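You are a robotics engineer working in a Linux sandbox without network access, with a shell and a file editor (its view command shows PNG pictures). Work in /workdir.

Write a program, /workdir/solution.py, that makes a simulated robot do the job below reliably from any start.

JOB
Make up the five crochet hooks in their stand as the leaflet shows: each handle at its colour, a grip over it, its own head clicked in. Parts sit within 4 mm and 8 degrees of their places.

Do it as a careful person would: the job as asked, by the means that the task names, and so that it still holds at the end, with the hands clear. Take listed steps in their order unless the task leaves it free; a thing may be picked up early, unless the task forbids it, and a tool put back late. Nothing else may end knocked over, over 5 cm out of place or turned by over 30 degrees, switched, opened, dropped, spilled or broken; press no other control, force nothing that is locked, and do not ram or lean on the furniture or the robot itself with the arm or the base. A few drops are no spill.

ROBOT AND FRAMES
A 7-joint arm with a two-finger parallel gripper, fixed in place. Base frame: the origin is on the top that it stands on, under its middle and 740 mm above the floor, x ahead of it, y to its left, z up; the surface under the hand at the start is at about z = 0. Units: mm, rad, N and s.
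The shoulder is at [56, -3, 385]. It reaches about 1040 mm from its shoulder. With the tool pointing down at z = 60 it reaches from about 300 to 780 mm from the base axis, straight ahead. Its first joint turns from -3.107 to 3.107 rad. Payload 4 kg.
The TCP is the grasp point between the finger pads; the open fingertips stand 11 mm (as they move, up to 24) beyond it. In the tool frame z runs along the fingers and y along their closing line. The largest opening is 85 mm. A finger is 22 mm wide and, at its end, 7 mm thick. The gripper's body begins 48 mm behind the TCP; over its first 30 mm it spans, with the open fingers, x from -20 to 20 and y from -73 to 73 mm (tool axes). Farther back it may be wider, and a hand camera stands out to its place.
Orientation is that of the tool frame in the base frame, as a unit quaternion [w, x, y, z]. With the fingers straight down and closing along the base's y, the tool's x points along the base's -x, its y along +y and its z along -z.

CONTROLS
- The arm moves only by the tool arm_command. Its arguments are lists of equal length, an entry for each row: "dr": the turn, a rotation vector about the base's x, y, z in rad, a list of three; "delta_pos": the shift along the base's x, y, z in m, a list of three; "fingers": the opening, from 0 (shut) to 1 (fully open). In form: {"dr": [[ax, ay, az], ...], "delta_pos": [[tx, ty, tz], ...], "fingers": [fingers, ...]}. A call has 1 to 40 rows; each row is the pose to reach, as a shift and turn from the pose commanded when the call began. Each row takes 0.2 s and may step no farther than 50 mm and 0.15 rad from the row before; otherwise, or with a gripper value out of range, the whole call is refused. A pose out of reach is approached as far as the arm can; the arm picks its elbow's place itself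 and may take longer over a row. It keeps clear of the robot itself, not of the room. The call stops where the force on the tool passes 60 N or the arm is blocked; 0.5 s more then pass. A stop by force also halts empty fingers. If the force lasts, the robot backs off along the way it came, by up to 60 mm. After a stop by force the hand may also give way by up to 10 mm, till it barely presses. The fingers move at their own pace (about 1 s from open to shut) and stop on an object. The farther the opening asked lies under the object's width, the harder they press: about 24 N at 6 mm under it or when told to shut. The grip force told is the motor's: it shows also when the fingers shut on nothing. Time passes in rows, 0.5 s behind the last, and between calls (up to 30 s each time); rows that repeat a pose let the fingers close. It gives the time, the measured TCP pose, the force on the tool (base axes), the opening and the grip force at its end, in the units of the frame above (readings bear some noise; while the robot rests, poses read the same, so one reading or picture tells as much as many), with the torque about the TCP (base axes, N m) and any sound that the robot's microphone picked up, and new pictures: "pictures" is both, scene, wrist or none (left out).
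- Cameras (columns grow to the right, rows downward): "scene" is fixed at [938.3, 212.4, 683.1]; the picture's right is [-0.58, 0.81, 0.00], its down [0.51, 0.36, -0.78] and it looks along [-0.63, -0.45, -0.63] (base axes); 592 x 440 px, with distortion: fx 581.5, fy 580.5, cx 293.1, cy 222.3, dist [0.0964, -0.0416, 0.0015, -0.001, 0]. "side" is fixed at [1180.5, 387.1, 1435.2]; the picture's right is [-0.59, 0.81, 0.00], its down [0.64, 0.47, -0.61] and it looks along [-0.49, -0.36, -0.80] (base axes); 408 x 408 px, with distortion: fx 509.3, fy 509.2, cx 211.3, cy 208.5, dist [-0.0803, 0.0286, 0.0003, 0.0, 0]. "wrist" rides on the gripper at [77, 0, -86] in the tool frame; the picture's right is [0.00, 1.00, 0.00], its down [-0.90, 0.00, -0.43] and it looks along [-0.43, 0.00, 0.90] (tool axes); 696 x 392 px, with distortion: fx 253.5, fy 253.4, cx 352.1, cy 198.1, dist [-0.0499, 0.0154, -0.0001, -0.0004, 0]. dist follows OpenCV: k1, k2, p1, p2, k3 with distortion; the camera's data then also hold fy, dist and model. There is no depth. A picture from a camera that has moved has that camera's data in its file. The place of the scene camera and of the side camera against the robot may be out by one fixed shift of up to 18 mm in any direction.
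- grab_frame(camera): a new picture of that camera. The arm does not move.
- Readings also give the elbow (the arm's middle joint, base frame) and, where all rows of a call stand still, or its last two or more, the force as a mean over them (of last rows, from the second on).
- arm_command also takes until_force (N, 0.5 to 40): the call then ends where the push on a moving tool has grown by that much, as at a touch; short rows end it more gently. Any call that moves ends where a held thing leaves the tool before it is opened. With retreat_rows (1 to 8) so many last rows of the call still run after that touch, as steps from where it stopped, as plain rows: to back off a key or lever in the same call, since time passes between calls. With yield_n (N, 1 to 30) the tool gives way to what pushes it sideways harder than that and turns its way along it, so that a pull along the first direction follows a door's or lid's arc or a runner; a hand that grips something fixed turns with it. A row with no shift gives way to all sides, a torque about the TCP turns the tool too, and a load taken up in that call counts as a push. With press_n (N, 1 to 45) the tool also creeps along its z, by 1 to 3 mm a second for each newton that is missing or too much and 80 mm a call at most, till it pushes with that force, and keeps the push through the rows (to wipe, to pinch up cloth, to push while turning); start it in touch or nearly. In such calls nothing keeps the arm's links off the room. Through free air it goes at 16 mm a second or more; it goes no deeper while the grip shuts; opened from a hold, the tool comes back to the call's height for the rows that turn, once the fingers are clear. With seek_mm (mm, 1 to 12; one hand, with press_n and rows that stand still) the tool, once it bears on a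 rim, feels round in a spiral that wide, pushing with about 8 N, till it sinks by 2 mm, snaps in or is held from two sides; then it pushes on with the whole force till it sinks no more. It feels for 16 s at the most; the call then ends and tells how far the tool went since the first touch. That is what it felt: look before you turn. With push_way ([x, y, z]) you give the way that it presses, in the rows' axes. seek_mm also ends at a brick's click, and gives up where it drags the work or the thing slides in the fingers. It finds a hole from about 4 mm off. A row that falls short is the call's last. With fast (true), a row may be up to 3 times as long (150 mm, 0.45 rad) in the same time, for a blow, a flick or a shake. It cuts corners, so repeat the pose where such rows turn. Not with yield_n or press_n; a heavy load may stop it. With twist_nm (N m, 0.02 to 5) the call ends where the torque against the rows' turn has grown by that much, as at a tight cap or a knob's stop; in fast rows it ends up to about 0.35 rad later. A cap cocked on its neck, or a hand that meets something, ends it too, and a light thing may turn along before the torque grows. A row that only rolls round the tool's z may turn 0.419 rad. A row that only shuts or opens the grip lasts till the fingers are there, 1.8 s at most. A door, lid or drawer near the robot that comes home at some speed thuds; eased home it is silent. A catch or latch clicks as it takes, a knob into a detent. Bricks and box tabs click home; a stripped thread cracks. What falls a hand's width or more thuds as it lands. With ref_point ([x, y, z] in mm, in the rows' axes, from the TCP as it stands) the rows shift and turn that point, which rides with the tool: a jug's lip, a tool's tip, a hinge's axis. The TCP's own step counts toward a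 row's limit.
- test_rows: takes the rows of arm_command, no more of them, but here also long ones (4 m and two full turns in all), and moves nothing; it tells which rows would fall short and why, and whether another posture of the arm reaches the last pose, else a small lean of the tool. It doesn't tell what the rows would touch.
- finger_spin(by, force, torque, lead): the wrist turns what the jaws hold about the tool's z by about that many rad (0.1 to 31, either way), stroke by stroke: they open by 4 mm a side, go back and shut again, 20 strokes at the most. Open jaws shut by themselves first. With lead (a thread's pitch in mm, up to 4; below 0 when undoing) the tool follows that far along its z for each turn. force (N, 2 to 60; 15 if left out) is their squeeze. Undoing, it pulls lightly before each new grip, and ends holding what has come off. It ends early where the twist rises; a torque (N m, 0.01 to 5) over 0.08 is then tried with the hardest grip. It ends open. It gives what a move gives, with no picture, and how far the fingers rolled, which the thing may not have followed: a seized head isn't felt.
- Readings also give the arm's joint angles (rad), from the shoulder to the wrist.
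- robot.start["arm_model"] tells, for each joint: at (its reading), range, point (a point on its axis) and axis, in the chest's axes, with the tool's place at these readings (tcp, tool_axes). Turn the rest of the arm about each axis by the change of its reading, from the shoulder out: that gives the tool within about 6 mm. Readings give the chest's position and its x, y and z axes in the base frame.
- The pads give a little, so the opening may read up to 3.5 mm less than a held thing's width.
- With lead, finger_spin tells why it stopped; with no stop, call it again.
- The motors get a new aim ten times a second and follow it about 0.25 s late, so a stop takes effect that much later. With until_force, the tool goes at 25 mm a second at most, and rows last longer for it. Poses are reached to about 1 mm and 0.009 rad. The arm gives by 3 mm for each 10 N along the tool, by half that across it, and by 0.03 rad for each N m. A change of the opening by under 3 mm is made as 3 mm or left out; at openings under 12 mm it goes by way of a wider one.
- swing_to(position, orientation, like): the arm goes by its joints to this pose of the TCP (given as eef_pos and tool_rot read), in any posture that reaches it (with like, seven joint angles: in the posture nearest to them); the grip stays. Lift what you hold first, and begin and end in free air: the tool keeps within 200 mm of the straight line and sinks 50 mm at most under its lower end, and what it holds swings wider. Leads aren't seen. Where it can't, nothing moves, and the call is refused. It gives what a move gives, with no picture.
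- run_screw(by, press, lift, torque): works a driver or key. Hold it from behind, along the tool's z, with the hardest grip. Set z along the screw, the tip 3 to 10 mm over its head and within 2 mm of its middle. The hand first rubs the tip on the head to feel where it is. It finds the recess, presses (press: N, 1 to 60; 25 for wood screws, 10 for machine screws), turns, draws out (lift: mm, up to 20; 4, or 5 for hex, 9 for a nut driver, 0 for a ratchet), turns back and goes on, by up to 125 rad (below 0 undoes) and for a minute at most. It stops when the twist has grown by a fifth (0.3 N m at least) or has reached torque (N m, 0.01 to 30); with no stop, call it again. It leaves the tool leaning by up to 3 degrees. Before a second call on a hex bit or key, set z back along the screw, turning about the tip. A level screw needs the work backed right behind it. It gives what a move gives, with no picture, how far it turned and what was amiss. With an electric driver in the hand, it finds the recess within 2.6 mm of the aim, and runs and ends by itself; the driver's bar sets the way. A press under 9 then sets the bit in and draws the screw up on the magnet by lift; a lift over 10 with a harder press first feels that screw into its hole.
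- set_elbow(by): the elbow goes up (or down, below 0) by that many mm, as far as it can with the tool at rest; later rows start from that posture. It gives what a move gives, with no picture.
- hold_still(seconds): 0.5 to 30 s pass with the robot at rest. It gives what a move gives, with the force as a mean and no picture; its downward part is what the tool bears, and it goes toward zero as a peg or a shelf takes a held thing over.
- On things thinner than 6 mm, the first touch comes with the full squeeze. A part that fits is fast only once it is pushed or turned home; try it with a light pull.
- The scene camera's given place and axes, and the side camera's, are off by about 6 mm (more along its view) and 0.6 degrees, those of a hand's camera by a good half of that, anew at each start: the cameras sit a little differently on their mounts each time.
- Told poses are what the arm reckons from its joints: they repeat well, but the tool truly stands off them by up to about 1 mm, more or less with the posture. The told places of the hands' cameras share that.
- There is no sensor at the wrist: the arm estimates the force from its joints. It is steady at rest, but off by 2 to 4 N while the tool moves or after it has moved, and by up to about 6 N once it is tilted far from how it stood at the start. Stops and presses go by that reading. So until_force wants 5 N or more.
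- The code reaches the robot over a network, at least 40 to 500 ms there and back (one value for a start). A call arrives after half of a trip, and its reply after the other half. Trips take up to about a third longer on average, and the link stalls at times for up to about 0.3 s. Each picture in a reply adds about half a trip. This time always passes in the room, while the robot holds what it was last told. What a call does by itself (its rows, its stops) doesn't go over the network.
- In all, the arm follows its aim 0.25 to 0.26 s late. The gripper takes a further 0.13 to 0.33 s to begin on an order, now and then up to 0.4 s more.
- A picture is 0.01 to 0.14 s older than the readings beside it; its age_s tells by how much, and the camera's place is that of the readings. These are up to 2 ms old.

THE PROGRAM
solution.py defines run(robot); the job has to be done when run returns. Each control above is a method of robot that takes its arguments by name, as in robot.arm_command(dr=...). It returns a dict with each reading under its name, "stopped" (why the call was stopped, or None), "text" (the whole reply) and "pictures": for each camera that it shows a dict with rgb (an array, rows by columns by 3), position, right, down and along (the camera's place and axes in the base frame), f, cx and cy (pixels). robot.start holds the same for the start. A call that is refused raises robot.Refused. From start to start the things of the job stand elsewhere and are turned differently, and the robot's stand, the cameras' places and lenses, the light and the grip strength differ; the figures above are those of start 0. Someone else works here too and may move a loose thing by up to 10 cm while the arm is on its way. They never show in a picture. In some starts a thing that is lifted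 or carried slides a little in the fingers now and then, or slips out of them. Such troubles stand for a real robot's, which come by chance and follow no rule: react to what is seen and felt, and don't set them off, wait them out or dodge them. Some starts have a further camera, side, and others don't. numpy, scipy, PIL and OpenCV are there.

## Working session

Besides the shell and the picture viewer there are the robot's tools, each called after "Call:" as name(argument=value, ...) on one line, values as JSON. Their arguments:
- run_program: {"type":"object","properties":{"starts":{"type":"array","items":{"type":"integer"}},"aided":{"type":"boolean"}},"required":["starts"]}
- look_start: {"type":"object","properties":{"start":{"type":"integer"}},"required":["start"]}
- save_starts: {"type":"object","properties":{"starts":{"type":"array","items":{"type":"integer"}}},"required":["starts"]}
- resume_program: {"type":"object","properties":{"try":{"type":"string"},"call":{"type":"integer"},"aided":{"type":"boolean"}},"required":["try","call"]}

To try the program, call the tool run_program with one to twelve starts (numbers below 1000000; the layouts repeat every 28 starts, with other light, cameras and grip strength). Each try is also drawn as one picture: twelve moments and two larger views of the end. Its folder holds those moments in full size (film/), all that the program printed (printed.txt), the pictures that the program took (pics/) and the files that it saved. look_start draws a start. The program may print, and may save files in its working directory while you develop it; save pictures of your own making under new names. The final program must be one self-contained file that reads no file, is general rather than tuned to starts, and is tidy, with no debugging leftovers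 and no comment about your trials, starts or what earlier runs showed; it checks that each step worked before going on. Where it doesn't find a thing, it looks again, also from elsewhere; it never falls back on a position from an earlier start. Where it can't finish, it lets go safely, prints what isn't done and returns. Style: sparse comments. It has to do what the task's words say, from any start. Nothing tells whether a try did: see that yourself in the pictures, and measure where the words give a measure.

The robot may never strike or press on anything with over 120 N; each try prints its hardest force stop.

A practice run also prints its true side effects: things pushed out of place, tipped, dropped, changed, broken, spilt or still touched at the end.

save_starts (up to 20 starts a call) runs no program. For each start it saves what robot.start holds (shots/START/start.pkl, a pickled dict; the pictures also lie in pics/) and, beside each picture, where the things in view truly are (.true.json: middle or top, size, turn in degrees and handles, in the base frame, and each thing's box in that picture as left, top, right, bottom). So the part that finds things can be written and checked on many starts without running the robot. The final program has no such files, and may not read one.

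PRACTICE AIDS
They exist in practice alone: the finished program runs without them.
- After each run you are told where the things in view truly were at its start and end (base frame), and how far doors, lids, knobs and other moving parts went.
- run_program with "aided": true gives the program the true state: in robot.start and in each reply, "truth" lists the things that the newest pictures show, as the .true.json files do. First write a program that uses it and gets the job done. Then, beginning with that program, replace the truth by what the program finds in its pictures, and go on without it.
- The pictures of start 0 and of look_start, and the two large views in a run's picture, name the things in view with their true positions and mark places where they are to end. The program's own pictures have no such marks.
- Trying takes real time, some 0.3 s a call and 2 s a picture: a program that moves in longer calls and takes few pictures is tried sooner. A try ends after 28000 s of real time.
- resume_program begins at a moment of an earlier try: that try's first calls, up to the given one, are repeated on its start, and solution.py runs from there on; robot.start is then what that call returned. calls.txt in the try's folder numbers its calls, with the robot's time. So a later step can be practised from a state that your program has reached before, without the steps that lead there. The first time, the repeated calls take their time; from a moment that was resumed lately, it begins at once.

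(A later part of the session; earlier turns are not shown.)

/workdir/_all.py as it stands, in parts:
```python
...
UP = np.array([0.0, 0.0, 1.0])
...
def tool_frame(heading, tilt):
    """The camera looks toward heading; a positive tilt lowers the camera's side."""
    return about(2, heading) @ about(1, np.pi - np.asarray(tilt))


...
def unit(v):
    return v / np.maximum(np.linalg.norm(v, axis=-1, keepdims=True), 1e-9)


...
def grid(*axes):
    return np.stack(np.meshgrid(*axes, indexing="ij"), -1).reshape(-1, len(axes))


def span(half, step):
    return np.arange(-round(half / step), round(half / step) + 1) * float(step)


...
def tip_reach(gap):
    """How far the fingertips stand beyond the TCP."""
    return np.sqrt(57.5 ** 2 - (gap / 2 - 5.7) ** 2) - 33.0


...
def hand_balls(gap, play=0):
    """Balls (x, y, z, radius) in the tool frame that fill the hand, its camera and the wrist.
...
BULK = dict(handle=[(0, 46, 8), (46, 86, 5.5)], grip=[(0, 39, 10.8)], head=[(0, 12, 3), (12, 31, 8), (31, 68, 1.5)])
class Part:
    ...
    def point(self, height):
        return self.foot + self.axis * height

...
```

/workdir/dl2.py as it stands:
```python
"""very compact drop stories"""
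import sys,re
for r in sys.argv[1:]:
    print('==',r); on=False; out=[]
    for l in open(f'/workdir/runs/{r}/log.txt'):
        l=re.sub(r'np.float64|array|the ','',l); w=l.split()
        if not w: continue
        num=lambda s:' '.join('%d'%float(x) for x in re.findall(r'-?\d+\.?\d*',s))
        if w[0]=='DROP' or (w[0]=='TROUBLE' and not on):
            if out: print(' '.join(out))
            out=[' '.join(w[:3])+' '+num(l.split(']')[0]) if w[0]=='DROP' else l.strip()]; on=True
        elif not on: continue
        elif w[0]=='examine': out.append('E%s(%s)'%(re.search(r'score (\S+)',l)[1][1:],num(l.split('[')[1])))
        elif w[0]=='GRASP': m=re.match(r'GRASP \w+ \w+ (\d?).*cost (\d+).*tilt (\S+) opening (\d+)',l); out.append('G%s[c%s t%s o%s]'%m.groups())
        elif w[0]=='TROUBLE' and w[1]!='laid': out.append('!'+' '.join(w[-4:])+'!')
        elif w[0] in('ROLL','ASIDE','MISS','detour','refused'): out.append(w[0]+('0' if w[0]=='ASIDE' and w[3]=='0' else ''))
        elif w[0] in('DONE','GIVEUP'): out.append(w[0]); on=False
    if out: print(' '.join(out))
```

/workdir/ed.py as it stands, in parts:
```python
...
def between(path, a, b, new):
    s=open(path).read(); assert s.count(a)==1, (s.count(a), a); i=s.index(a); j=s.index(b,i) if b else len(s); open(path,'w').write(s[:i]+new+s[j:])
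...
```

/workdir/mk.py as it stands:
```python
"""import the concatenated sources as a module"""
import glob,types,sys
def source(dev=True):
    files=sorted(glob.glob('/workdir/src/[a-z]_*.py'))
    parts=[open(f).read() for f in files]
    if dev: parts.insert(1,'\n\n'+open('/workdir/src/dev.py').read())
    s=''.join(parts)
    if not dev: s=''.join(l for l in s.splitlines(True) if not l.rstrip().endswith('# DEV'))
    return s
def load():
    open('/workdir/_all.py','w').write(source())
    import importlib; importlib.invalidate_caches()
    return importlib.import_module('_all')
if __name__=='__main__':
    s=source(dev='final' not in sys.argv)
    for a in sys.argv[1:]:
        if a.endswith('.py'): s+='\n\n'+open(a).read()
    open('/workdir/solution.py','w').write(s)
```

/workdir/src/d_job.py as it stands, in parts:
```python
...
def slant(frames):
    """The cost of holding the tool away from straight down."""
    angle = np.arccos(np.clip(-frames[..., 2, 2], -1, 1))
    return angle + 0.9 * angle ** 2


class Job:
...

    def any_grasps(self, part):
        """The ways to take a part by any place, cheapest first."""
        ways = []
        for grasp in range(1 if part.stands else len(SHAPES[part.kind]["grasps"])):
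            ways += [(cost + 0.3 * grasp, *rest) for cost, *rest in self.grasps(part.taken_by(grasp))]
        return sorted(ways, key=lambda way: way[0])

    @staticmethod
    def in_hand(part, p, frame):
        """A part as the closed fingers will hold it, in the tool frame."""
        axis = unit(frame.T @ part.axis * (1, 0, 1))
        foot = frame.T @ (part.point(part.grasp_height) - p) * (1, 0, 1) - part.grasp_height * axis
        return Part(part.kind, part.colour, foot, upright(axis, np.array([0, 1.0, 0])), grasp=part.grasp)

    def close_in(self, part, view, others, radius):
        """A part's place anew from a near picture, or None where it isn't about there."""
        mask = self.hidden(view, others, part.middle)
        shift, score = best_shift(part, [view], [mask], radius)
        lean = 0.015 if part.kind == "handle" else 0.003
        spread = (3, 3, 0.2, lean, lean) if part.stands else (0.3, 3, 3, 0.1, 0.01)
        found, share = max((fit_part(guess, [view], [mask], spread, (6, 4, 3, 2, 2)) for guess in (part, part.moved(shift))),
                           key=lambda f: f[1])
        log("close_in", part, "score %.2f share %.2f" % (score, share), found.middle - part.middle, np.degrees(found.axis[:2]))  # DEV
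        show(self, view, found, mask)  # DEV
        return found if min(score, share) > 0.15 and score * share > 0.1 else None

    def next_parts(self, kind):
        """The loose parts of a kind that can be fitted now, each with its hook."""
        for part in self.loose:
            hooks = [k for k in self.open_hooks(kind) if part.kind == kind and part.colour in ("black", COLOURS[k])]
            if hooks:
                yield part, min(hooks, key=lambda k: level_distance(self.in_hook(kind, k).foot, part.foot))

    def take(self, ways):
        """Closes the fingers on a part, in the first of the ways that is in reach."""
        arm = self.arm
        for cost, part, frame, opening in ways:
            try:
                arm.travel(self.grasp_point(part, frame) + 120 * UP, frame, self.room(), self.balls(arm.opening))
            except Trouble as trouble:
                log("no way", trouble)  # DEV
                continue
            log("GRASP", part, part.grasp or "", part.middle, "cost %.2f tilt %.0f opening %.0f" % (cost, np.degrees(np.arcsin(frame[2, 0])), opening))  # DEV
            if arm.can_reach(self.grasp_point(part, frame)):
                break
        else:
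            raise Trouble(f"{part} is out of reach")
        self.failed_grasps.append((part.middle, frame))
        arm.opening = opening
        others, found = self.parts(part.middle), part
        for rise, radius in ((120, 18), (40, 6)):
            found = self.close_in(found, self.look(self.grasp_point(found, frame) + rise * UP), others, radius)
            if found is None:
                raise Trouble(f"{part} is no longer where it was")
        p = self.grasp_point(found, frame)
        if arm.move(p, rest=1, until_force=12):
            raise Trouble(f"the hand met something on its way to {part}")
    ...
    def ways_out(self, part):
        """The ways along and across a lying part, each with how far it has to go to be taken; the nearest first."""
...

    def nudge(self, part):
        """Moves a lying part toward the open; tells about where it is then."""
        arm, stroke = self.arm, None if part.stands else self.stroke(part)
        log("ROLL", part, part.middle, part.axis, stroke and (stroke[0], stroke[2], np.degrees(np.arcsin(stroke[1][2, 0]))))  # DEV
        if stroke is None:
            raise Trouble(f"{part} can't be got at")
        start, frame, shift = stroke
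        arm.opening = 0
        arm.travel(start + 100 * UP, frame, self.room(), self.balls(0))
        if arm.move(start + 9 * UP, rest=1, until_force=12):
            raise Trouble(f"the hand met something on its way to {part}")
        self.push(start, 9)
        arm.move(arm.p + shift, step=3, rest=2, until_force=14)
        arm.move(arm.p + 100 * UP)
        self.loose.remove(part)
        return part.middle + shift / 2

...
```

```bash
cd /workdir && cat > e1.py <<'EOF'
from ed import *
between(d, '''    @staticmethod
    def shoves(part, way, distance):''', '''    def nudge(self, part):''', '''    @staticmethod
    def shoves(part, way, distance):
        """Strokes of the shut fingertips that push a part from behind, as their starts, tool frames and shifts."""
        headings = np.arctan2(way[1], way[0]) + np.arange(4) * np.pi / 2
        heading, tilt, aside = grid(headings, span(0.84, 0.14), span(7, 3.5)).T
        frames, rear = tool_frame(heading, tilt), -part.radius
        if abs(way @ part.axis) > 0.5:
            rear = min((part.point(h) - part.middle) @ way for h in (0, BULK[part.kind][-1][1]))
        facing = way @ frames
        back = abs(facing) @ (11, 7.5, 0) + 4 + 2 * part.radius * np.maximum(-facing[:, 2], 0) / np.cos(tilt)
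        rise = 3.5 - part.radius + 11 * abs(np.sin(tilt))
        tips = part.middle + np.c_[rear - back, aside, rise] @ np.array([way, np.cross(UP, way), UP])
        return tips - tip_reach(0) * frames[..., 2], frames, np.tile(min(distance + 14, 70) * way, (len(tilt), 1))

    @staticmethod
    def rolls(part, way):
        """The like, for strokes that press on a part and roll it."""
        headings = np.arctan2(way[1], way[0]) + np.array([0, np.pi])
        heading, tilt, lead = grid(headings, span(0.42, 0.07), range(-7, 9, 3)).T
        frames = tool_frame(heading, tilt)
        down = frames[..., 2]
        ahead = unit(way - (down @ way)[:, None] * down)
        starts = part.point(20) - (part.radius + tip_reach(0)) * down - lead[:, None] * ahead
        return starts - 2.5 * UP, frames, (lead[:, None] + 10) * (way + ahead)

    def stroke(self, part):
        """The best stroke that brings a lying part nearer to the open, or None."""
        room, balls, options = self.room(part.middle), hand_balls(0), []
        for way, distance in self.ways_out(part):
            strokes = [self.shoves(part, way, distance)]
            if abs(way @ part.axis) < 0.5:
                strokes.append(self.rolls(part, way))
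            for starts, frames, shifts in strokes:
                cost = np.max([self.cost(starts + share * shifts, frames, balls, room, (0, 60))
                               for share in np.linspace(0, 1, 5)], 0)
                cost += slant(frames) + distance * (0.5 / np.linalg.norm(shifts, axis=1) + 0.03)
                n = cost.argmin()
                if np.isfinite(cost[n]):
                    options.append((cost[n], starts[n], frames[n], shifts[n]))
        return min(options, key=lambda option: option[0])[1:] if options else None

''')
EOF
cat ed.py; python3 e1.py && python3 mk.py exp5.py && python3 -c "import solution" && grep -n "def nudge" -A3 src/d_job.py
```

```text
def sub(path, a, b):
    s=open(path).read(); assert s.count(a)==1, (s.count(a), a); open(path,'w').write(s.replace(a,b))
def between(path, a, b, new):
    s=open(path).read(); assert s.count(a)==1, (s.count(a), a); i=s.index(a); j=s.index(b,i) if b else len(s); open(path,'w').write(s[:i]+new+s[j:])
a,b,c,d=('/workdir/src/'+n+'.py' for n in ('a_base','b_see','c_move','d_job'))
703:    def nudge(self, part):
704-        """Moves a lying part toward the open; tells about where it is then."""
705-        arm, stroke = self.arm, None if part.stands else self.stroke(part)
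706-        log("ROLL", part, part.middle, part.axis, stroke and (stroke[0], stroke[2], np.degrees(np.arcsin(stroke[1][2, 0]))))  # DEV
```

Call:
run_program(starts=[27,15], aided=true)

```text
start 27: the program ran to its end; ended at 2558 s after 775 calls; force stops 0; side effects: none; picture: runs/027_start27/film.png
truly, at the start (base frame, mm): hook stand middle [403.0, -294.0, 17.0], turned -165.0 degrees; green hook handle middle [457.0, -78.0, 49.0], turned -177.0 degrees; rubber grip middle [597.0, -185.0, 20.0], turned 165.0 degrees; red hook handle middle [358.0, -84.0, 49.0], turned -177.0 degrees; rubber grip middle [613.0, -272.0, 20.0], turned -33.0 degrees; blue hook handle middle [557.0, -73.0, 49.0], turned -177.0 degrees; rubber grip middle [189.0, -387.0, 20.0], turned 29.0 degrees; purple hook handle middle [408.0, -81.0, 49.0], turned -177.0 degrees; rubber grip middle [133.0, -332.0, 20.0], turned -152.0 degrees; yellow hook handle middle [507.0, -76.0, 49.0], turned -177.0 degrees; rubber grip middle [65.0, -183.0, 20.0], turned 163.0 degrees; green hook head middle [240.0, -175.0, 44.0], turned -180.0 degrees; red hook head middle [390.0, -174.0, 44.0], turned -180.0 degrees; blue hook head middle [190.0, -175.0, 44.0], turned -180.0 degrees; purple hook head middle [340.0, -175.0, 44.0], turned -180.0 degrees; yellow hook head middle [290.0, -175.0, 44.0], turned -180.0 degrees
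truly, at the end (base frame, mm): hook stand middle [403.0, -294.0, 17.0], turned -165.0 degrees; green hook handle middle [503.0, -267.0, 55.0], turned -177.0 degrees; rubber grip middle [503.0, -267.0, 78.0], turned 167.0 degrees; red hook handle middle [453.0, -281.0, 55.0], turned -154.0 degrees; rubber grip middle [661.0, -211.0, 10.0], turned -29.0 degrees; blue hook handle middle [402.0, -294.0, 55.0], turned -177.0 degrees; rubber grip middle [303.0, -321.0, 78.0], turned 35.0 degrees; purple hook handle middle [163.0, -130.0, 8.0], turned -91.0 degrees; rubber grip middle [402.0, -295.0, 78.0], turned 179.0 degrees; yellow hook handle middle [303.0, -321.0, 55.0], turned 124.0 degrees; rubber grip middle [454.0, -280.0, 78.0], turned 178.0 degrees; green hook head middle [503.0, -267.0, 120.0], turned -165.0 degrees; red hook head middle [453.0, -281.0, 120.0], turned -180.0 degrees; blue hook head middle [403.0, -294.0, 120.0], turned -104.0 degrees; purple hook head middle [340.0, -175.0, 44.0], turned -180.0 degrees; yellow hook head middle [303.0, -321.0, 120.0], turned 124.0 degrees

start 15: the program ran to its end; ended at 5430 s after 1426 calls; force stops 0; side effects: none; picture: runs/027_start15/film.png
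truly, at the start (base frame, mm): hook stand middle [172.0, -457.0, 17.0], turned -30.0 degrees; green hook handle middle [374.0, -444.0, 49.0], turned 129.0 degrees; rubber grip middle [304.0, -653.0, 20.0], turned -60.0 degrees; red hook handle middle [310.0, -367.0, 49.0], turned 129.0 degrees; rubber grip middle [348.0, -601.0, 20.0], turned 29.0 degrees; blue hook handle middle [437.0, -521.0, 49.0], turned 129.0 degrees; rubber grip middle [99.0, -267.0, 20.0], turned -135.0 degrees; purple hook handle middle [342.0, -405.0, 49.0], turned 129.0 degrees; rubber grip middle [-48.0, -332.0, 20.0], turned 171.0 degrees; yellow hook handle middle [405.0, -483.0, 49.0], turned 129.0 degrees; rubber grip middle [53.0, -248.0, 20.0], turned 116.0 degrees; green hook head middle [139.0, -202.0, 44.0], turned 147.0 degrees; red hook head middle [265.0, -284.0, 44.0], turned 147.0 degrees; blue hook head middle [97.0, -175.0, 44.0], turned 147.0 degrees; purple hook head middle [223.0, -257.0, 44.0], turned 147.0 degrees; yellow hook head middle [181.0, -230.0, 44.0], turned 147.0 degrees
truly, at the end (base frame, mm): hook stand middle [174.0, -454.0, 17.0], turned -32.0 degrees; green hook handle middle [86.0, -399.0, 55.0], turned -88.0 degrees; rubber grip middle [263.0, -509.0, 78.0], turned -31.0 degrees; red hook handle middle [130.0, -427.0, 55.0], turned -81.0 degrees; rubber grip middle [87.0, -399.0, 78.0], turned 26.0 degrees; blue hook handle middle [174.0, -453.0, 55.0], turned 95.0 degrees; rubber grip middle [340.0, -466.0, 10.0], turned 47.0 degrees; purple hook handle middle [218.0, -481.0, 55.0], turned 127.0 degrees; rubber grip middle [130.0, -428.0, 78.0], turned -166.0 degrees; yellow hook handle middle [262.0, -509.0, 55.0], turned 13.0 degrees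; rubber grip middle [174.0, -453.0, 78.0], turned 177.0 degrees; green hook head middle [86.0, -400.0, 120.0], turned -39.0 degrees; red hook head middle [222.0, -368.0, 8.0], turned -128.0 degrees; blue hook head middle [174.0, -453.0, 120.0], turned 114.0 degrees; purple hook head middle [223.0, -257.0, 44.0], turned 140.0 degrees; yellow hook head middle [262.0, -508.0, 120.0], turned -46.0 degrees
```

```bash
cd /workdir && python3 dl2.py 027_start27 027_start15
```

```text
== 027_start27
DROP yellow handle 393 -251 8 E.69(400 -245 8) ROLL E.69(399 -240 8) ROLL E.65(397 -231 7) G3[c6 t-12 o23] ASIDE E.80(493 -166 8) G[c3 t-36 o27] DONE
DROP purple handle 169 -140 8 E.00(172 -129 8) E.00(156 -129 9) E.44(195 -128 5) G3[c2 t-24 o32] !is not in hand! E.00(172 -129 8) E.00(156 -129 9) E.00(174 -130 15) E.60(199 -129 5) G3[c4 t-24 o32] !is not in hand! E.00(172 -129 7) E.00(156 -129 8) E.64(199 -128 4) G3[c6 t-24 o32] !is not in hand! E.00(172 -129 8) E.00(153 -129 7) E.42(199 -129 4) G2[c9 t24 o38] !is not in hand! E.00(172 -129 8) E.00(156 -129 8) E.49(198 -130 8) GIVEUP
DROP yellow head 326 -211 8 E.62(313 -215 7) G3[c8 t48 o10] ASIDE detour refused E.53(586 -185 7) G[c3 t-42 o32] DONE
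DROP blue head 549 -300 8 E.63(549 -326 7) G[c4 t-36 o32] DONE
== 027_start15
DROP blue handle 60 -352 8 E.81(63 -344 7) G[c8 t42 o18] refused MISS MISS MISS MISS MISS MISS MISS DONE
TROUBLE red handle is no longer where it was E.76(343 -246 8) G[c6 t24 o27]
DROP red handle 133 -384 8 E.52(132 -384 8) ROLL E.58(136 -375 8) ROLL E.63(139 -370 8) ROLL E.64(143 -361 8) G[c7 t-24 o18] refused DONE
DROP green handle 185 -405 8 E.79(377 -270 8) G[c4 t-36 o27] MISS DONE
DROP a grip 69 -456 11 E.34(69 -452 10) ROLL E.48(29 -429 10) G[c7 t-0 o56] ASIDE E.70(253 -626 10) G[c4 t-30 o38] refused DONE
DROP a grip 115 -362 11 E.68(114 -362 10) ROLL E.60(76 -338 10) G[c7 t54 o38] !way to a grip! detour E.60(76 -338 10) G[c9 t-48 o38] !way to a grip! E.58(76 -338 10) G[c11 t54 o38] detour DONE
DROP a grip 342 -467 11 E.13(340 -466 10) E.00(445 -264 19) E.00(445 -264 19) E.00(397 -69 10) detour detour G[c1 t-18 o38] DONE
TROUBLE a grip is nowhere to be seen E.13(340 -466 10) detour detour !nowhere to be seen! E.16(338 -467 5) E.00(445 -264 19) E.00(445 -264 19) detour detour GIVEUP
DROP red head 166 -177 8 E.73(195 -193 7) ROLL E.79(197 -189 7) ROLL E.73(199 -187 7) ROLL E.71(189 -182 7) ROLL E.75(190 -179 7) ROLL E.82(193 -175 7) G3[c6 t-24 o10] ASIDE G[c0 t-0 o32] !is not in hand! E.74(210 -359 7) GIVEUP
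DROP yellow head 334 -338 8 E.70(344 -350 7) ROLL E.66(353 -339 7) G[c9 t-36 o23] DONE
DROP green head 220 -299 8 E.63(227 -327 7) G[c6 t-36 o23] DONE
DROP blue head 67 -442 8 detour E.70(43 -427 7) G3[c2 t-0 o19] ASIDE E.83(350 -586 7) G[c4 t54 o32] refused DONE
```

```bash
cd /workdir && n=$(grep -n "DROP the blue handle" runs/027_start15/log.txt | head -1 | cut -d: -f1); sed -n "$n,\$p" runs/027_start15/log.txt | grep -v "^search\|^check\|^missing" | sed -e 's/np.float64//g' | cut -c1-170 | head -60; ls runs/027_start15 | head; ls runs/027_start15 | wc -l; cat src/dev.py
```

```text
DROP the blue handle [  60. -352.    8.] from 33
   . 358.8 move [  82.4 -343.1   52.4]  -> [82.4, -342.8, 52.4]  F [-0.4, 1.3, 0.2] gap 15.6  q [-0.79  1.05  0.13  2.17  1.3   0.6  -0.06]
   . 360.2 move [  82.4 -343.1  172.4]  -> [82.7, -342.9, 173.3]  F [0.3, -0.7, 0.2] gap 15.6  q [-0.87  0.69  0.03  2.22  1.05  0.8   0.32]
TROUBLE laid
   . 361.5 move [  82.4 -343.1  172.4]  -> [82.6, -342.9, 172.8]  F [-0.4, -0.3, 0.4] gap 25.5  q [-0.87  0.69  0.03  2.22  1.05  0.8   0.32]
   . 363.1 move [  82.4 -343.1  260. ]  -> [83.0, -342.8, 260.6]  F [-1.1, -0.9, -0.9] gap 25.5  q [-0.91  0.45 -0.02  2.17  0.88  0.99  0.61]
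   . 368.0 swing [ 171.8 -457.5  310. ] [-1.33  0.47 -0.    1.57 -0.    1.11 -0.76] -> [171.9, -458.0, 310.5]  F [-0.3, 1.3, 0.3] gap 25.5  q [-1.34  0.47 -0.01  1.56 -0.
   . 369.8 move [ 171.8 -457.5  310. ]  -> [172.0, -457.9, 310.3]  F [-0.2, 1.2, 0.2] gap 0.0  q [-1.34  0.47 -0.01  1.56 -0.    1.11 -0.75]
VIEW 34
   . 371.9 swing [ 373.9 -445.9  310. ] [-0.96  0.63 -0.    1.28 -0.    1.23 -1.13] -> [374.5, -446.2, 309.8]  F [0.6, 1.9, -0.3] gap 0.0  q [-0.96  0.64  0.01  1.27 -0.0
   . 373.2 move [ 373.9 -445.9  310. ]  -> [373.9, -446.4, 309.8]  F [0.6, 2.1, -0.8] gap 0.0  q [-0.96  0.63  0.01  1.27 -0.01  1.23 -1.12]
VIEW 35
   . 384.9 swing [  79.8 -299.4  310. ] [-1.51  0.11 -0.    2.09  0.    0.95  2.56] -> [80.0, -299.8, 310.4]  F [0.4, 0.2, -0.1] gap 0.0  q [-1.55  0.1  -0.04  2.09  0.  
   . 386.1 move [  79.8 -299.4  310. ]  -> [80.0, -299.9, 310.4]  F [0.3, 0.2, -0.1] gap 0.0  q [-1.55  0.1  -0.04  2.09  0.    0.94  2.55]
VIEW 36
   . 388.5 swing [ 171.8 -457.5  310. ] [-1.33  0.47 -0.    1.57  0.    1.11  2.39] -> [172.1, -456.9, 309.6]  F [0.3, 0.9, -0.3] gap 0.0  q [-1.33  0.47  0.    1.57  0. 
   . 389.8 move [ 171.8 -457.5  310. ]  -> [171.9, -456.7, 310.0]  F [0.2, 1.0, -0.2] gap 0.0  q [-1.33  0.47  0.    1.57  0.    1.1   2.39]
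VIEW 37
   . 393.1 swing [  82.7 -342.9  230. ] [-1.5   0.34 -0.    2.1   0.    0.7   2.56] -> [82.5, -342.6, 230.6]  F [2.2, 0.8, -0.7] gap 0.0  q [-1.5   0.34  0.01  2.1  -0.  
   . 394.4 move [  82.7 -342.9  230. ]  -> [82.7, -342.8, 230.4]  F [2.3, 0.8, -0.8] gap 0.0  q [-1.5   0.34  0.01  2.1  -0.    0.7   2.57]
VIEW 38
   . 404.4 swing [  82.7 -342.9  230. ] [-1.5   0.34 -0.    2.1  -0.    0.7  -0.58] -> [82.7, -342.9, 229.8]  F [2.0, 1.9, -0.3] gap 0.0  q [-1.48  0.34  0.05  2.1  -0.03
   . 405.6 move [  82.7 -342.9  230. ]  -> [82.7, -342.9, 229.9]  F [2.0, 1.9, -0.3] gap 0.0  q [-1.48  0.34  0.05  2.1  -0.03  0.69 -0.55]
VIEW 39
   . 425.6 swing [  63.5 -345.2  175. ] [-1.56  0.47 -0.    2.16  0.    0.51  2.61] -> [63.7, -345.1, 175.0]  F [0.6, 0.6, -0.4] gap 0.0  q [-1.58  0.48 -0.03  2.15  0.02
   . 426.6 move [  63.5 -345.2  130. ]  -> [63.4, -344.2, 129.7]  F [0.5, 1.1, 0.0] gap 0.0  q [-1.58  0.59 -0.02  2.19  0.04  0.36  2.58]
   . 427.9 move [  63.5 -345.2  130. ]  -> [63.2, -344.5, 130.4]  F [0.9, 1.1, -0.1] gap 0.0  q [-1.58  0.59 -0.02  2.19  0.04  0.36  2.58]
VIEW 40
   . 429.1 move [  63.5 -345.2  175. ]  -> [63.4, -344.8, 175.3]  F [1.3, -0.1, -0.7] gap 0.0  q [-1.6   0.48 -0.04  2.16  0.04  0.51  2.58]
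   . 438.9 swing [  63.5 -345.2  175. ] [-1.56  0.47 -0.    2.16 -0.    0.51 -0.53] -> [63.8, -345.2, 175.4]  F [0.5, 1.2, -0.5] gap 0.0  q [-1.54  0.47  0.03  2.16 -0.03
   . 440.0 move [  63.5 -345.2  130. ]  -> [63.7, -344.4, 129.6]  F [1.1, 1.4, 0.7] gap 0.0  q [-1.55  0.59  0.02  2.19 -0.05  0.36 -0.47]
   . 441.2 move [  63.5 -345.2  130. ]  -> [63.7, -344.8, 130.1]  F [1.1, 1.1, 0.3] gap 0.0  q [-1.55  0.59  0.02  2.19 -0.05  0.36 -0.47]
VIEW 41
fallen 0.80 rested 0.81 [  64.   -344.93    7.59] [ 0.88  0.47 -0.01]
examine the blue handle share 0.81 score 0.81 [  63.97 -344.96    7.99] [ 0.88  0.47 -0.  ]
TRUTH [([56.0, -349.0, 8.0], 118.0, 90, [-2.0, 18.0])] (array([  56. , -349.2,    8. ]), array([28., 90.]))
   . 449.1 swing [ 157.7 -409.3  119.8] [-1.31  0.65  0.02  2.23 -0.66 -0.01 -0.28] -> [157.8, -409.6, 119.7]  F [0.9, 2.0, -0.8] gap 0.0  q [-1.31  0.65  0.02  2.23 -0.4
   . 452.5 swing [ 151.6 -414.2  120.3] [-1.08  0.7   0.01  2.27 -1.28 -0.38 -0.08] -> [152.2, -413.8, 120.6]  F [0.8, 0.4, -1.8] gap 0.0  q [-1.1   0.7  -0.03  2.26 -1.3
   . 455.1 swing [  85.5 -333.5  147.1] [-0.85  0.76 -0.    2.3  -1.89 -0.76  0.12] -> [85.2, -333.1, 146.7]  F [0.1, -0.5, -0.5] gap 0.0  q [-0.83  0.76  0.02  2.3  -1.9
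GRASP the blue handle  [  63.97 -344.96    7.99] cost 8.94 tilt 42 opening 18
   . 457.1 move [  85.5 -333.5  147.1]  -> [85.4, -333.3, 146.7]  F [0.0, -0.7, -0.5] gap 17.9  q [-0.83  0.76  0.02  2.3  -1.9  -0.74  0.12]
VIEW 42
close_in the blue handle score 0.94 share 0.76 [-1.6  -0.17  0.01] [50.57 26.94]
   . 461.7 move [  83.9 -333.7   67.1] {'until_force': 12} -> [83.7, -333.6, 67.3]  F [-0.1, -0.8, 0.3] gap 17.9  q [-0.78  1.01  0.09  2.27 -1.67 -0.64 -0.19]
VIEW 43
close_in the blue handle score 0.94 share 0.84 [-0.11 -0.29  0.06] [50.57 26.94]
   . 464.5 move [  83.7 -334.    27.1] {'until_force': 12} -> [83.3, -333.7, 27.3]  F [-0.2, 0.5, -0.5] gap 17.9  q [-0.77  1.13  0.1   2.23 -1.58 -0.61 -0.32]
   . 465.9 move [  83.7 -334.    27.1]  -> [83.4, -333.7, 27.4]  F [-0.1, 0.6, -0.5] gap 10.6  q [-0.77  1.13  0.1   2.23 -1.58 -0.61 -0.32]
   . 467.2 move [  83.7 -334.    27.1]  -> [83.4, -333.7, 27.3]  F [-0.1, 0.5, -0.5] gap 10.6  q [-0.77  1.13  0.1   2.23 -1.58 -0.61 -0.32]
closed 10.6 33.2
   . 468.6 move [  83.7 -334.    52.1]  -> [83.5, -334.0, 52.3]  F [-0.9, -0.2, -1.5] gap 10.6  q [-0.78  1.06  0.09  2.25 -1.63 -0.63 -0.24]
   . 469.9 move [  83.7 -334.   147.1]  -> [83.4, -333.8, 147.1]  F [-0.3, -0.5, -0.5] gap 10.6  q [-0.81  0.76  0.06  2.31 -1.9  -0.72  0.13]
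   . 471.3 move [  83.7 -334.   192.1]  -> [83.8, -333.8, 192.5]  F [-0.2, -0.7, -0.9] gap 10.6  q [-0.83  0.61  0.03  2.3  -2.03 -0.8   0.32]
   . 472.4 move [  83.7 -334.   237.1]  -> [83.7, -333.9, 237.8]  F [0.1, -0.3, 0.0] gap 10.6  q [-0.86  0.48 -0.    2.27 -2.15 -0.89  0.5 ]
   . 475.2 swing [ 169.8 -473.4  184.7] [-1.2   0.55 -0.    2.13 -1.76 -0.24  0.11] -> [169.9, -473.2, 184.5]  F [0.3, 0.9, -0.9] gap 10.6  q [-1.2   0.56  0.    2.13 -1.
refused [ 200.44 -520.52  195.13] [-1.2   0.56  0.    2.13 -1.76 -0.24  0.1 ] [-1.54  0.63 -0.    1.99 -1.38  0.41 -0.28]
   . 477.2 swing [ 194.3 -510.7  184.4] [-1.37  0.59 -0.    2.06 -1.57  0.09 -0.09] -> [194.3, -510.4, 184.4]  F [1.4, 0.9, -0.5] gap 10.6  q [-1.34  0.59  0.04  2.06 -1.
   . 478.9 swing [ 200.4 -520.5  195.1] [-1.54  0.63 -0.    1.99 -1.38  0.41 -0.28] -> [199.8, -521.0, 194.8]  F [1.6, 2.4, -0.5] gap 10.6  q [-1.55  0.63 -0.02  1.99 -1.
   . 481.7 swing [ 153.  -455.   237.1] [-1.88  0.7  -0.    1.85 -0.99  1.07 -0.67] -> [152.9, -455.3, 237.4]  F [1.9, 1.0, 0.2] gap 10.6  q [-1.86  0.7   0.03  1.86 -1. 
   . 482.6 move [ 153.  -455.   201.3]  -> [152.7, -455.3, 201.5]  F [0.8, 1.4, 0.7] gap 10.6  q [-1.87  0.78  0.02  1.87 -1.04  1.03 -0.57]
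calls.txt
film
film.png
giveup_grip3.pkl
giveup_head1.pkl
log.txt
pics
printed.txt
show001_v010.jpg
show002_v011.jpg
622
import pickle, time
_LOG = [None]
def log(*a):
    if _LOG[0] is None: _LOG[0] = open('log.txt', 'w')
    with np.printoptions(suppress=True, precision=2, linewidth=200):
        print(*a, file=_LOG[0], flush=True)
def trace(tag, a, b, L):
    extra = {k: v for k, v in L.items() if not k.startswith('stopped') and k not in ('mean force','text','t','eef_pos','tool_rot','force','ft_torque','finger_gap','gripper_force','joint angles','elbow','chest position','chest axes','truth','pictures',"joints allow a turn about the tool's z of")}
    log('   .', L['t'], tag, a, b if len(b) else '', '->', L['eef_pos'], (L['stopped'] or '')[:200], 'F', L['force'], 'gap', L['finger_gap'], extra or '', 'q', np.round(L['joint angles'], 2))
def keep(name, obj):
    pickle.dump(obj, open(name + '.pkl', 'wb'))
_N = [0]
def keepview(job):
    _N[0] += 1
    r = job.arm.reply
    pickle.dump(dict(pic=dict(r['pictures']['wrist']), gap=r['finger_gap'], fix=job.fix, t=r['t'], stand=job.stand, truth=r.get('truth'),
                     held=job.held and (job.held.kind, job.held.colour, job.held.foot, job.held.frame), fitted=set(job.fitted)), open('view%03d.pkl' % _N[0], 'wb'))
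    log('VIEW', _N[0])
_S = [0]
def show(job, view, part, mask, half=50, scale=4):
    _S[0] += 1
    cx, cy = np.clip(np.round(view.project(part.middle)), 0, (696, 392)).astype(int); x0, y0 = cx - half, cy - half
    rgb = 255 * (view.rgb / 255) ** 0.75
    rgb[cv2.morphologyEx(mask, cv2.MORPH_GRADIENT, np.ones((2, 2))) > 0] *= (0.7, 1.2, 1.2)
    im = cv2.copyMakeBorder(rgb, half, half, half, half, cv2.BORDER_CONSTANT)[cy:cy + 2 * half, cx:cx + 2 * half]
    im = np.clip(cv2.resize(im, None, fx=scale, fy=scale, interpolation=cv2.INTER_CUBIC), 0, 255).astype(np.uint8)
    for _, o, *_ in part.sights(view, mask, None):
        for p in view.project(part.placed(o[:, 0])):
            q = (p - (x0, y0) + 0.5) * scale - 0.5
            if abs(q).max() < 5000: cv2.circle(im, tuple(np.round(q * 16).astype(int).tolist()), 12, (255, 255, 255), -1, cv2.LINE_AA, 4)
    cv2.imwrite('show%03d_v%03d.jpg' % (_S[0], _N[0]), im[..., ::-1])
```

```bash
cd /workdir && cat src/b_see.py | sed -n 1,330p
```

```text
# ---------------------------------------------------------------- fitting outlines to edges
# An outline is an array of marks. Each mark is a point, a point a hair farther along, and one a hair outside.

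HAIR = 0.1


def marks(points, along, outward):
    points = np.asarray(points, float)
    return np.stack([points, points + HAIR * np.asarray(along), points + HAIR * np.asarray(outward)], 1)


def facing(pixels):
    """The outward normals of marks that are given as pixels."""
    normals = unit(pixels[:, 1] - pixels[:, 0])[:, ::-1] * (1, -1)
    return normals * np.sign(np.sum(normals * (pixels[:, 2] - pixels[:, 0]), 1, keepdims=True))


def snap(view, pixels, tint, hidden, reach):
    """For each mark the nearby edge where the tint ends: its pixel, the normal, and a weight from 0 to 1."""
    normals, steps = facing(pixels), span(reach + 2, 0.5)
    line = pixels[:, :1] + normals[:, None] * steps[:, None]
    light, inside = sample(view.light, line), sample(tint, line)
    change = np.linalg.norm(light[:, 6:-2] - light[:, 2:-6] + light[:, 5:-3] - light[:, 3:-5], axis=2)
    contrast = np.linalg.norm(np.sqrt(light[:, 7:-1]) - np.sqrt(light[:, 1:-7]), axis=2)
    gate = ramp(inside[:, :-8] - inside[:, 8:], 0.05, 0.35)
    gate *= sample(hidden, line[:, 2:-6], 1.0) + sample(hidden, line[:, 6:-2], 1.0) == 0
    gate[:, 1:-1] *= (change[:, 1:-1] >= change[:, :-2]) & (change[:, 1:-1] >= change[:, 2:])
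    worth = np.sqrt(contrast) * gate * np.exp(-0.5 * (steps[4:-4] / (0.8 * reach)) ** 2)
    rows, best = np.arange(len(line)), worth[:, 1:-1].argmax(1) + 1
    before, top, after = (change[rows, best + k] for k in (-1, 0, 1))
    offset = steps[4:-4][best] + 0.25 * (after - before) / np.maximum(2 * top - before - after, 1e-6)
    weight = gate[rows, best] * ramp(contrast[rows, best], 0.02, 0.2)
    return pixels[:, 0] + normals * np.clip(offset, -reach, reach)[:, None], normals, weight


def settle(sights, guess, spread, reaches, home=None):
    """Moves the unknowns until outlines lie on edges; gives them, and the share of open marks that found one.

    sights(unknowns) lists (view, outline, tint, hidden, draw), where draw(unknowns, points) gives pixels.
    """
    x, spread = np.array(guess, float), np.array(spread, float)
    home = x.copy() if home is None else home
    for reach in reaches:
        matches, count = [], 0
        for view, outline, tint, hidden, draw in sights(x):
            if len(outline):
                pixels = draw(x, outline)
                edge, normals, weight = snap(view, pixels, tint, hidden, reach)
                count += np.sum(sample(hidden, pixels[:, 0], 1.0) == 0)
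                matches.append([draw] + [a[weight > 0] for a in (outline[:, 0], edge, normals, weight)])
        weights = np.concatenate([m[4] for m in matches] + [np.zeros(0)])
        if not len(weights):
            return x, 0.0

        def errors(x):
            return np.concatenate([np.sum((draw(x, points) - edge) * normals, 1)
                                   for draw, points, edge, normals, _ in matches])

        error = errors(x)
        slopes = np.stack([errors(x + nudge) - error for nudge in np.diag(0.01 * spread)], 1) * 100
        step = np.zeros(len(x))
        for _ in range(6):
            trust = weights / (1 + ((error + slopes @ step) / (0.3 * reach)) ** 2)
            step = -np.linalg.solve(slopes.T * trust @ slopes + np.eye(len(x)),
                                    slopes.T @ (trust * error) + (x - home) / spread)
        x = x + step * spread
    return x, np.sum((abs(errors(x)) < 0.9) * np.minimum(3 * weights, 1)) / max(count, 10)


# ---------------------------------------------------------------- the stand

STAND, PITCH, RACK_TOP = np.array([135.0, 36.0, 34.0]), 52.0, 22.0
HOLES = np.array([(PITCH * k, 0, STAND[2]) for k in range(-2, 3)])
LABELS, LABEL = HOLES - (0, 24.0, 0), np.array([18.0, 9.0])
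LABEL_RIM = np.r_[grid([-12, -4, 4, 12], [-7, 7], [0]), grid([-14, 14], [0], [0])]


def rectangle(middle, half, step, sides=((1, 0), (-1, 0), (0, 1), (0, -1))):
    outline = [np.zeros((0, 3, 3))]
    for out in np.array([(u, v, 0) for u, v in sides], float):
        along, size = np.cross(UP, out), at(half, 0)
        shares = span(abs(along) @ size - 0.5 * step - 1, step)[:, None]
        outline.append(marks(middle + out * size + shares * along, along, out))
    return np.concatenate(outline)


def stand_score(view, poses, hidden):
    """How much the picture looks like the stand at each pose, from about 0 to 1."""
    def mean(name, points):
        pixels = view.project(carry(poses, points))
        shown = 1 - sample(hidden, pixels, 1.0)
        return (np.sum(sample(view.tint(name), pixels) * shown, -1) + 0.2) / (shown.sum(-1) + 1)

    labels = np.array([mean(colour, LABEL_RIM + label) for colour, label in zip(COLOURS, LABELS)])
    wood = np.r_[grid(span(130, 26), [14, 28], [STAND[2]]), grid(span(130, 52), [-24.5], [STAND[2]]) + (26, 0, 0)]
    return labels.mean(0) * (0.4 + 0.6 * mean("wood", wood[abs(wood[:, 0]) < 131]))


def labels_seen(view, pose, hidden):
    """The share of the labels that is in sight, and the share of that which has its colour."""
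    pixels = view.project(carry(pose, (LABELS[:, None] + LABEL_RIM).reshape(-1, 3))).reshape(5, -1, 2)
    shown = 1 - sample(hidden, pixels, 1.0)
    tints = [sample(view.tint(colour), p) for colour, p in zip(COLOURS, pixels)]
    return shown.mean(), np.sum(tints * shown) / (shown.sum() + 1)


def find_stand(view, hidden, guesses=()):
    """The stand's likeliest pose in one picture, and its score."""
    spots = []
    for k, colour in enumerate(COLOURS[:4]):
        mask = cv2.morphologyEx(np.uint8(view.tint(colour) * (1 - hidden) > 0.4), cv2.MORPH_CLOSE, np.ones((3, 3)))
        _, _, stats, middles = cv2.connectedComponentsWithStats(mask)
        for blob in np.argsort(-stats[1:, 4])[:25] + 1:
            spots.append((k, view.on_plane(middles[blob], STAND[2])[0]))
    poses = list(guesses)
    for (i, a), (j, b) in itertools.combinations(spots, 2):
        if i < j and abs(np.linalg.norm(b - a) / (PITCH * (j - i)) - 1) < 0.25:
            yaw = np.arctan2(b[1] - a[1], b[0] - a[0])
            poses.append(at((a + b) / 2 - about(2, yaw) @ (LABELS[i] + LABELS[j]) / 2, yaw))
    if not poses:
        return None, 0.0
    poses = np.array(poses)
    for size in (4, 2, 1):
        poses = poses[np.argsort(-stand_score(view, poses, hidden))[:4]]
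        poses = (poses[:, None] + grid(span(2, 1), span(2, 1), span(0.02, 0.01)) * size).reshape(-1, 3)
    scores = stand_score(view, poses, hidden)
    return poses[scores.argmax()], scores.max()


def stand_sights(view, pose, hidden, draw):
    eye = (view.place - at(pose, 0)) @ about(2, pose[2])
    sides = [s for s in ((1, 0), (-1, 0), (0, 1), (0, -1)) if eye[:2] @ s < STAND[:2] @ np.abs(s)]
    labels = np.concatenate([rectangle(label, LABEL, 3) for label in LABELS[:4]])
    wood = view.tint("wood")
    return [(view, rectangle(STAND * UP, STAND - 0.25, 5, sides), wood, hidden, draw), (view, labels, 1 - wood, hidden, draw)]


def fit_stand(views, pose, masks):
    def drawer(view):
        return lambda x, points: view.project(points @ about(2, x[2]).T + at(x, 0))

    def sights(x):
        return [s for view, mask in zip(views, masks) for s in stand_sights(view, x, mask, drawer(view))]

    return settle(sights, pose, (5, 5, 0.05), (6, 4, 3, 2))


def calibrate(views, pose):
    """The hand camera's error on its mount, and the stand's pose, from pictures of the stand from several sides."""
    def drawer(view):
        return lambda x, points: view.refit(x[3:]).project(points @ about(2, x[2]).T + at(x, 0))

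    def sights(x):
        return [s for v in views for s in stand_sights(v.refit(x[3:]), x[:3], v.hand_mask(), drawer(v))]

    spread = np.array([20, 20, 0.1] + [4] * 3 + [0.008] * 3)
    home = np.r_[pose, np.zeros(6)]
    seen = []
    for view in views:
        rough, score = find_stand(view.refit(np.zeros(6)), view.hand_mask(), [pose])
        if score > 0.3:
            seen.append((drawer(view), view.project(carry(rough, LABELS[1:4]))))

    def errors(x):
        return np.concatenate([(draw(x, LABELS[1:4]) - pixels).ravel() for draw, pixels in seen] + [(x - home) / spread])

    x = least_squares(errors, home, x_scale=spread, loss="soft_l1").x
    x, share = settle(sights, x, spread, (5, 4, 3, 2, 2), home)
    for view in views:
        view.refit(x[3:])
    return x[3:], x[:3], share


# ---------------------------------------------------------------- the parts
# A profile lists (height over the foot, radius) for the length that has the part's own colour. bore is the radius
# of the opening in the top, and seams are the heights of other edges that run round the part. grasps are the heights
# at which it can be taken; only the first leaves it ready to be fitted.

SHAPES = dict(
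    handle=dict(profile=[(18.3, 8), (46, 8), (46.3, 5.5), (85, 5.5), (85.8, 4.9)], bore=3.75, seams=(2.7, 46),
                grasps=(64, 34, 16, 2, 84)),
    grip=dict(profile=[(0, 9.9), (0.8, 10.7), (38.2, 10.7), (39, 9.9)], bore=6.3, seams=(), grasps=(22, 37)),
    head=dict(profile=[(11.8, 7.8), (27.3, 7.8), (33, 1.5)], bore=0, seams=(27,), grasps=(19.5, 31, 8, 52)),
)
# Each part as plain cylinders (from, to, radius), with the head's pin and wire.
BULK = dict(handle=[(0, 46, 8), (46, 86, 5.5)], grip=[(0, 39, 10.8)], head=[(0, 12, 3), (12, 31, 8), (31, 68, 1.5)])


class Part:
    """A round part. Its frame has z along its axis, and a short y if the part is squashed.

    Under the height `sunk` it is hidden in what it stands in. `grasp` numbers the place by which it is taken.
    """

    def __init__(self, kind, colour, foot, frame=np.eye(3), sunk=-1.0, grasp=0):
        self.kind, self.colour, self.foot, self.frame, self.sunk = kind, colour, np.array(foot, float), frame, sunk
        self.profile, self.bore = np.array(SHAPES[kind]["profile"], float), SHAPES[kind]["bore"]
        self.axis, self.top, self.radius = frame[:, 2], self.profile[-1, 0], self.profile[:, 1].max()
        self.shown = max(sunk, self.profile[0, 0]), self.profile[self.profile[:, 1] > 4][-1, 0]
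        self.centre = np.mean(self.shown)
        self.middle, self.stands = self.point(self.centre), self.axis[2] > 0.9
        self.grasp, self.grasp_height = grasp, SHAPES[kind]["grasps"][grasp]
        self.width = 2 * max(radius for low, high, radius in BULK[kind] if low - 9 < self.grasp_height < high + 9)

    def __str__(self):
        return "a grip" if self.kind == "grip" else f"the {self.colour} {self.kind}"

    def point(self, height):
        return self.foot + self.axis * height

    def moved(self, shift, frame=np.eye(3)):
        return Part(self.kind, self.colour, frame @ self.foot + shift, frame @ self.frame, self.sunk, self.grasp)

    def taken_by(self, grasp):
        return Part(self.kind, self.colour, self.foot, self.frame, self.sunk, grasp)

    def solids(self):
        return [self.placed(np.concatenate([circle(h, radius)[::2, 0] for h in (max(low, self.sunk), high)]))
                for low, high, radius in BULK[self.kind]]

    def balls(self):
        return np.array([(*self.point(h), radius) for low, high, radius in BULK[self.kind]
                         for h in np.linspace(low, high, int((high - low) / 10) + 2)])

    def posts(self):
        if self.axis[2] > 0.98:
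            return [(*self.point(high)[:2], radius, self.point(high)[2]) for _, high, radius in BULK[self.kind]]
        return [(x, y, radius, z + radius) for x, y, z, radius in self.balls()]

    def nudged(self, x):
        """The part shifted by x[:3] and turned by x[3:] about its middle, all in its own axes."""
        spin = turn(self.frame @ (x[3], x[4], 0))
        return self.moved(self.middle + self.frame @ x[:3] - spin @ self.middle, spin)

    def pointing(self, axis):
        """The part turned about its middle to lie along an axis."""
        return Part(self.kind, self.colour, self.middle - self.centre * axis, upright(axis))

    def placed(self, points):
        return points @ self.frame.T + self.foot

    def covers(self, points, eye):
        """Whether the lines of sight through points pass through the part; all in its own axes."""
        line = points[:, None] + unit(points - eye)[:, None] * (span(9.5, 0.1) * abs(span(9.5, 0.1)))[:, None]
        radius = np.interp(line[..., 2], *self.profile.T, left=0, right=0) * (line[..., 2] > self.sunk)
        return (np.hypot(line[..., 0], line[..., 1]) < radius).any(1)

    def outline(self, view):
        """The marks of its silhouette in a picture, in its own axes."""
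        eye = np.linalg.solve(self.frame, view.place - self.foot)
        toward, found = np.arctan2(eye[1], eye[0]), []
        for (h0, r0), (h1, r1) in zip(self.profile, self.profile[1:]):
            if h1 - h0 > 2:
                slope, heights = (r1 - r0) / (h1 - h0), np.arange(h0 + 1, h1, 2.0)[:, None]
                touch = (r0 + slope * (eye[2] - h0)) / max(np.hypot(*eye[:2]), 1e-6)
                for side in (-1, 1) if abs(touch) < 1 else ():
                    out = about(2, toward + side * np.arccos(touch))[:, 0]
                    found.append(marks(out * (r0 + slope * (heights - h0)) + heights * UP, UP + slope * out, out))
        found = np.concatenate(found + [circle(h, r) for h, r in self.profile])
        found = found[found[:, 0, 2] > self.sunk + 0.5]
        return found[~self.covers(found[:, 2], eye)]

    def sights(self, view, hidden, draw):
        sights = [(view, self.outline(view), view.tint(self.colour), hidden, draw)]
        if self.bore and unit(view.place - self.point(self.top)) @ self.axis > 0.5:
            sights.append((view, circle(self.top, self.bore), view.tint("deep"), hidden, draw))
        return sights


def circle(height, radius):
    out = about(2, np.linspace(0, 2 * np.pi, int(3 * radius) + 6, endpoint=False))[..., 0]
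    return marks(out * radius + height * UP, np.cross(UP, out), out)


def fit_part(part, views, masks, spread, reaches=(4, 3, 2, 2)):
    """The part moved onto its edges in the pictures, and the share of its outline that was found."""
    def drawer(view):
        return lambda x, points: view.project(part.nudged(x).placed(points))

    def sights(x):
        return [s for view, mask in zip(views, masks) for s in part.nudged(x).sights(view, mask, drawer(view))]

    x, share = settle(sights, np.zeros(5), spread, reaches)
    return part.nudged(x), share


def directions(rise, yaw):
    return (about(2, yaw) @ about(1, -rise))[..., 0]


def along_wire(head, views, masks):
    """A fallen head, turned to where the pictures show its wire as a thin line."""
    rise, yaw = grid(np.arange(-12, 32) * 0.05, np.arange(0, 2 * np.pi, 0.025)).T
    axes = directions(rise, yaw)
    score = -0.3 * np.minimum(abs(rise), 1.9 - rise) - ramp(head.centre * axes[:, 2] - head.middle[2], 3, 9)
    wire = head.middle + axes[:, None] * np.arange(16, 45, 2.0)[:, None]
    for view, mask in zip(views, masks):
        aside = 2.5 * unit(np.cross(axes, head.middle - view.place))[:, None]
        left, line, right = (sample(view.rgb, view.project(wire + k * aside)).mean(-1) for k in (-1, 0, 1))
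        ridge = (abs(2 * line - left - right) - abs(left - right)) / (line + 20)
        score = score + np.mean(ramp(ridge, 0.03, 0.3) * (1 - sample(mask, view.project(wire), 1.0)), 1)
    return head.pointing(axes[score.argmax()])


def fit_fallen(part, views, masks):
    """Like fit_part, for a part that may lie in any way. It is taken to rest flat or upright where that fits."""
    def fit(guess, spread):
        found, share = fit_part(guess, views, masks, spread, (8, 6, 4, 3, 2, 2))
        return found, share * max(best_shift(found, views, masks, 0)[1], 0)

    def best(fits):
        return max(fits, key=lambda f: f[1])

    if part.kind == "head":
        for turning in (0.3, 0.01):
            part = along_wire(fit(part, (3, 3, 3, turning, turning))[0], views, masks)
        part, score = fit(part, (3, 3, 3, 0.001, 0.001))
    else:
        axes = directions(*grid(np.arange(0, 1.6, 0.26), np.arange(0, 2 * np.pi, 0.26)).T)
        guesses = [part] + candidates(part, part.middle + grid(*[span(20, 4)] * 3), axes, views, masks, 1)
        part, score = best(fit(guess.pointing(way * guess.axis), (3, 3, 3, 0.2, 0.2)) for guess in guesses for way in (1, -1))
        part = part.pointing(-part.axis) if part.kind == "grip" and part.axis[2] < 0 else part
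    drop = min(np.array([0, RACK_TOP, STAND[2]]) + part.radius - part.middle[2], key=abs)
    if abs(part.axis[2]) > 0.9:
        rested, rested_score = fit(part.pointing(UP * np.sign(part.axis[2])), (3, 3, 3, 0.001, 0.001))
    elif abs(drop) < 5:
        flat = part.pointing(unit(at(part.axis, 0))).moved(drop * UP)
        rested, rested_score = fit(flat, (0.05, 3, 3, 0.001 if part.kind == "head" else 0.1, 0.0002))
```

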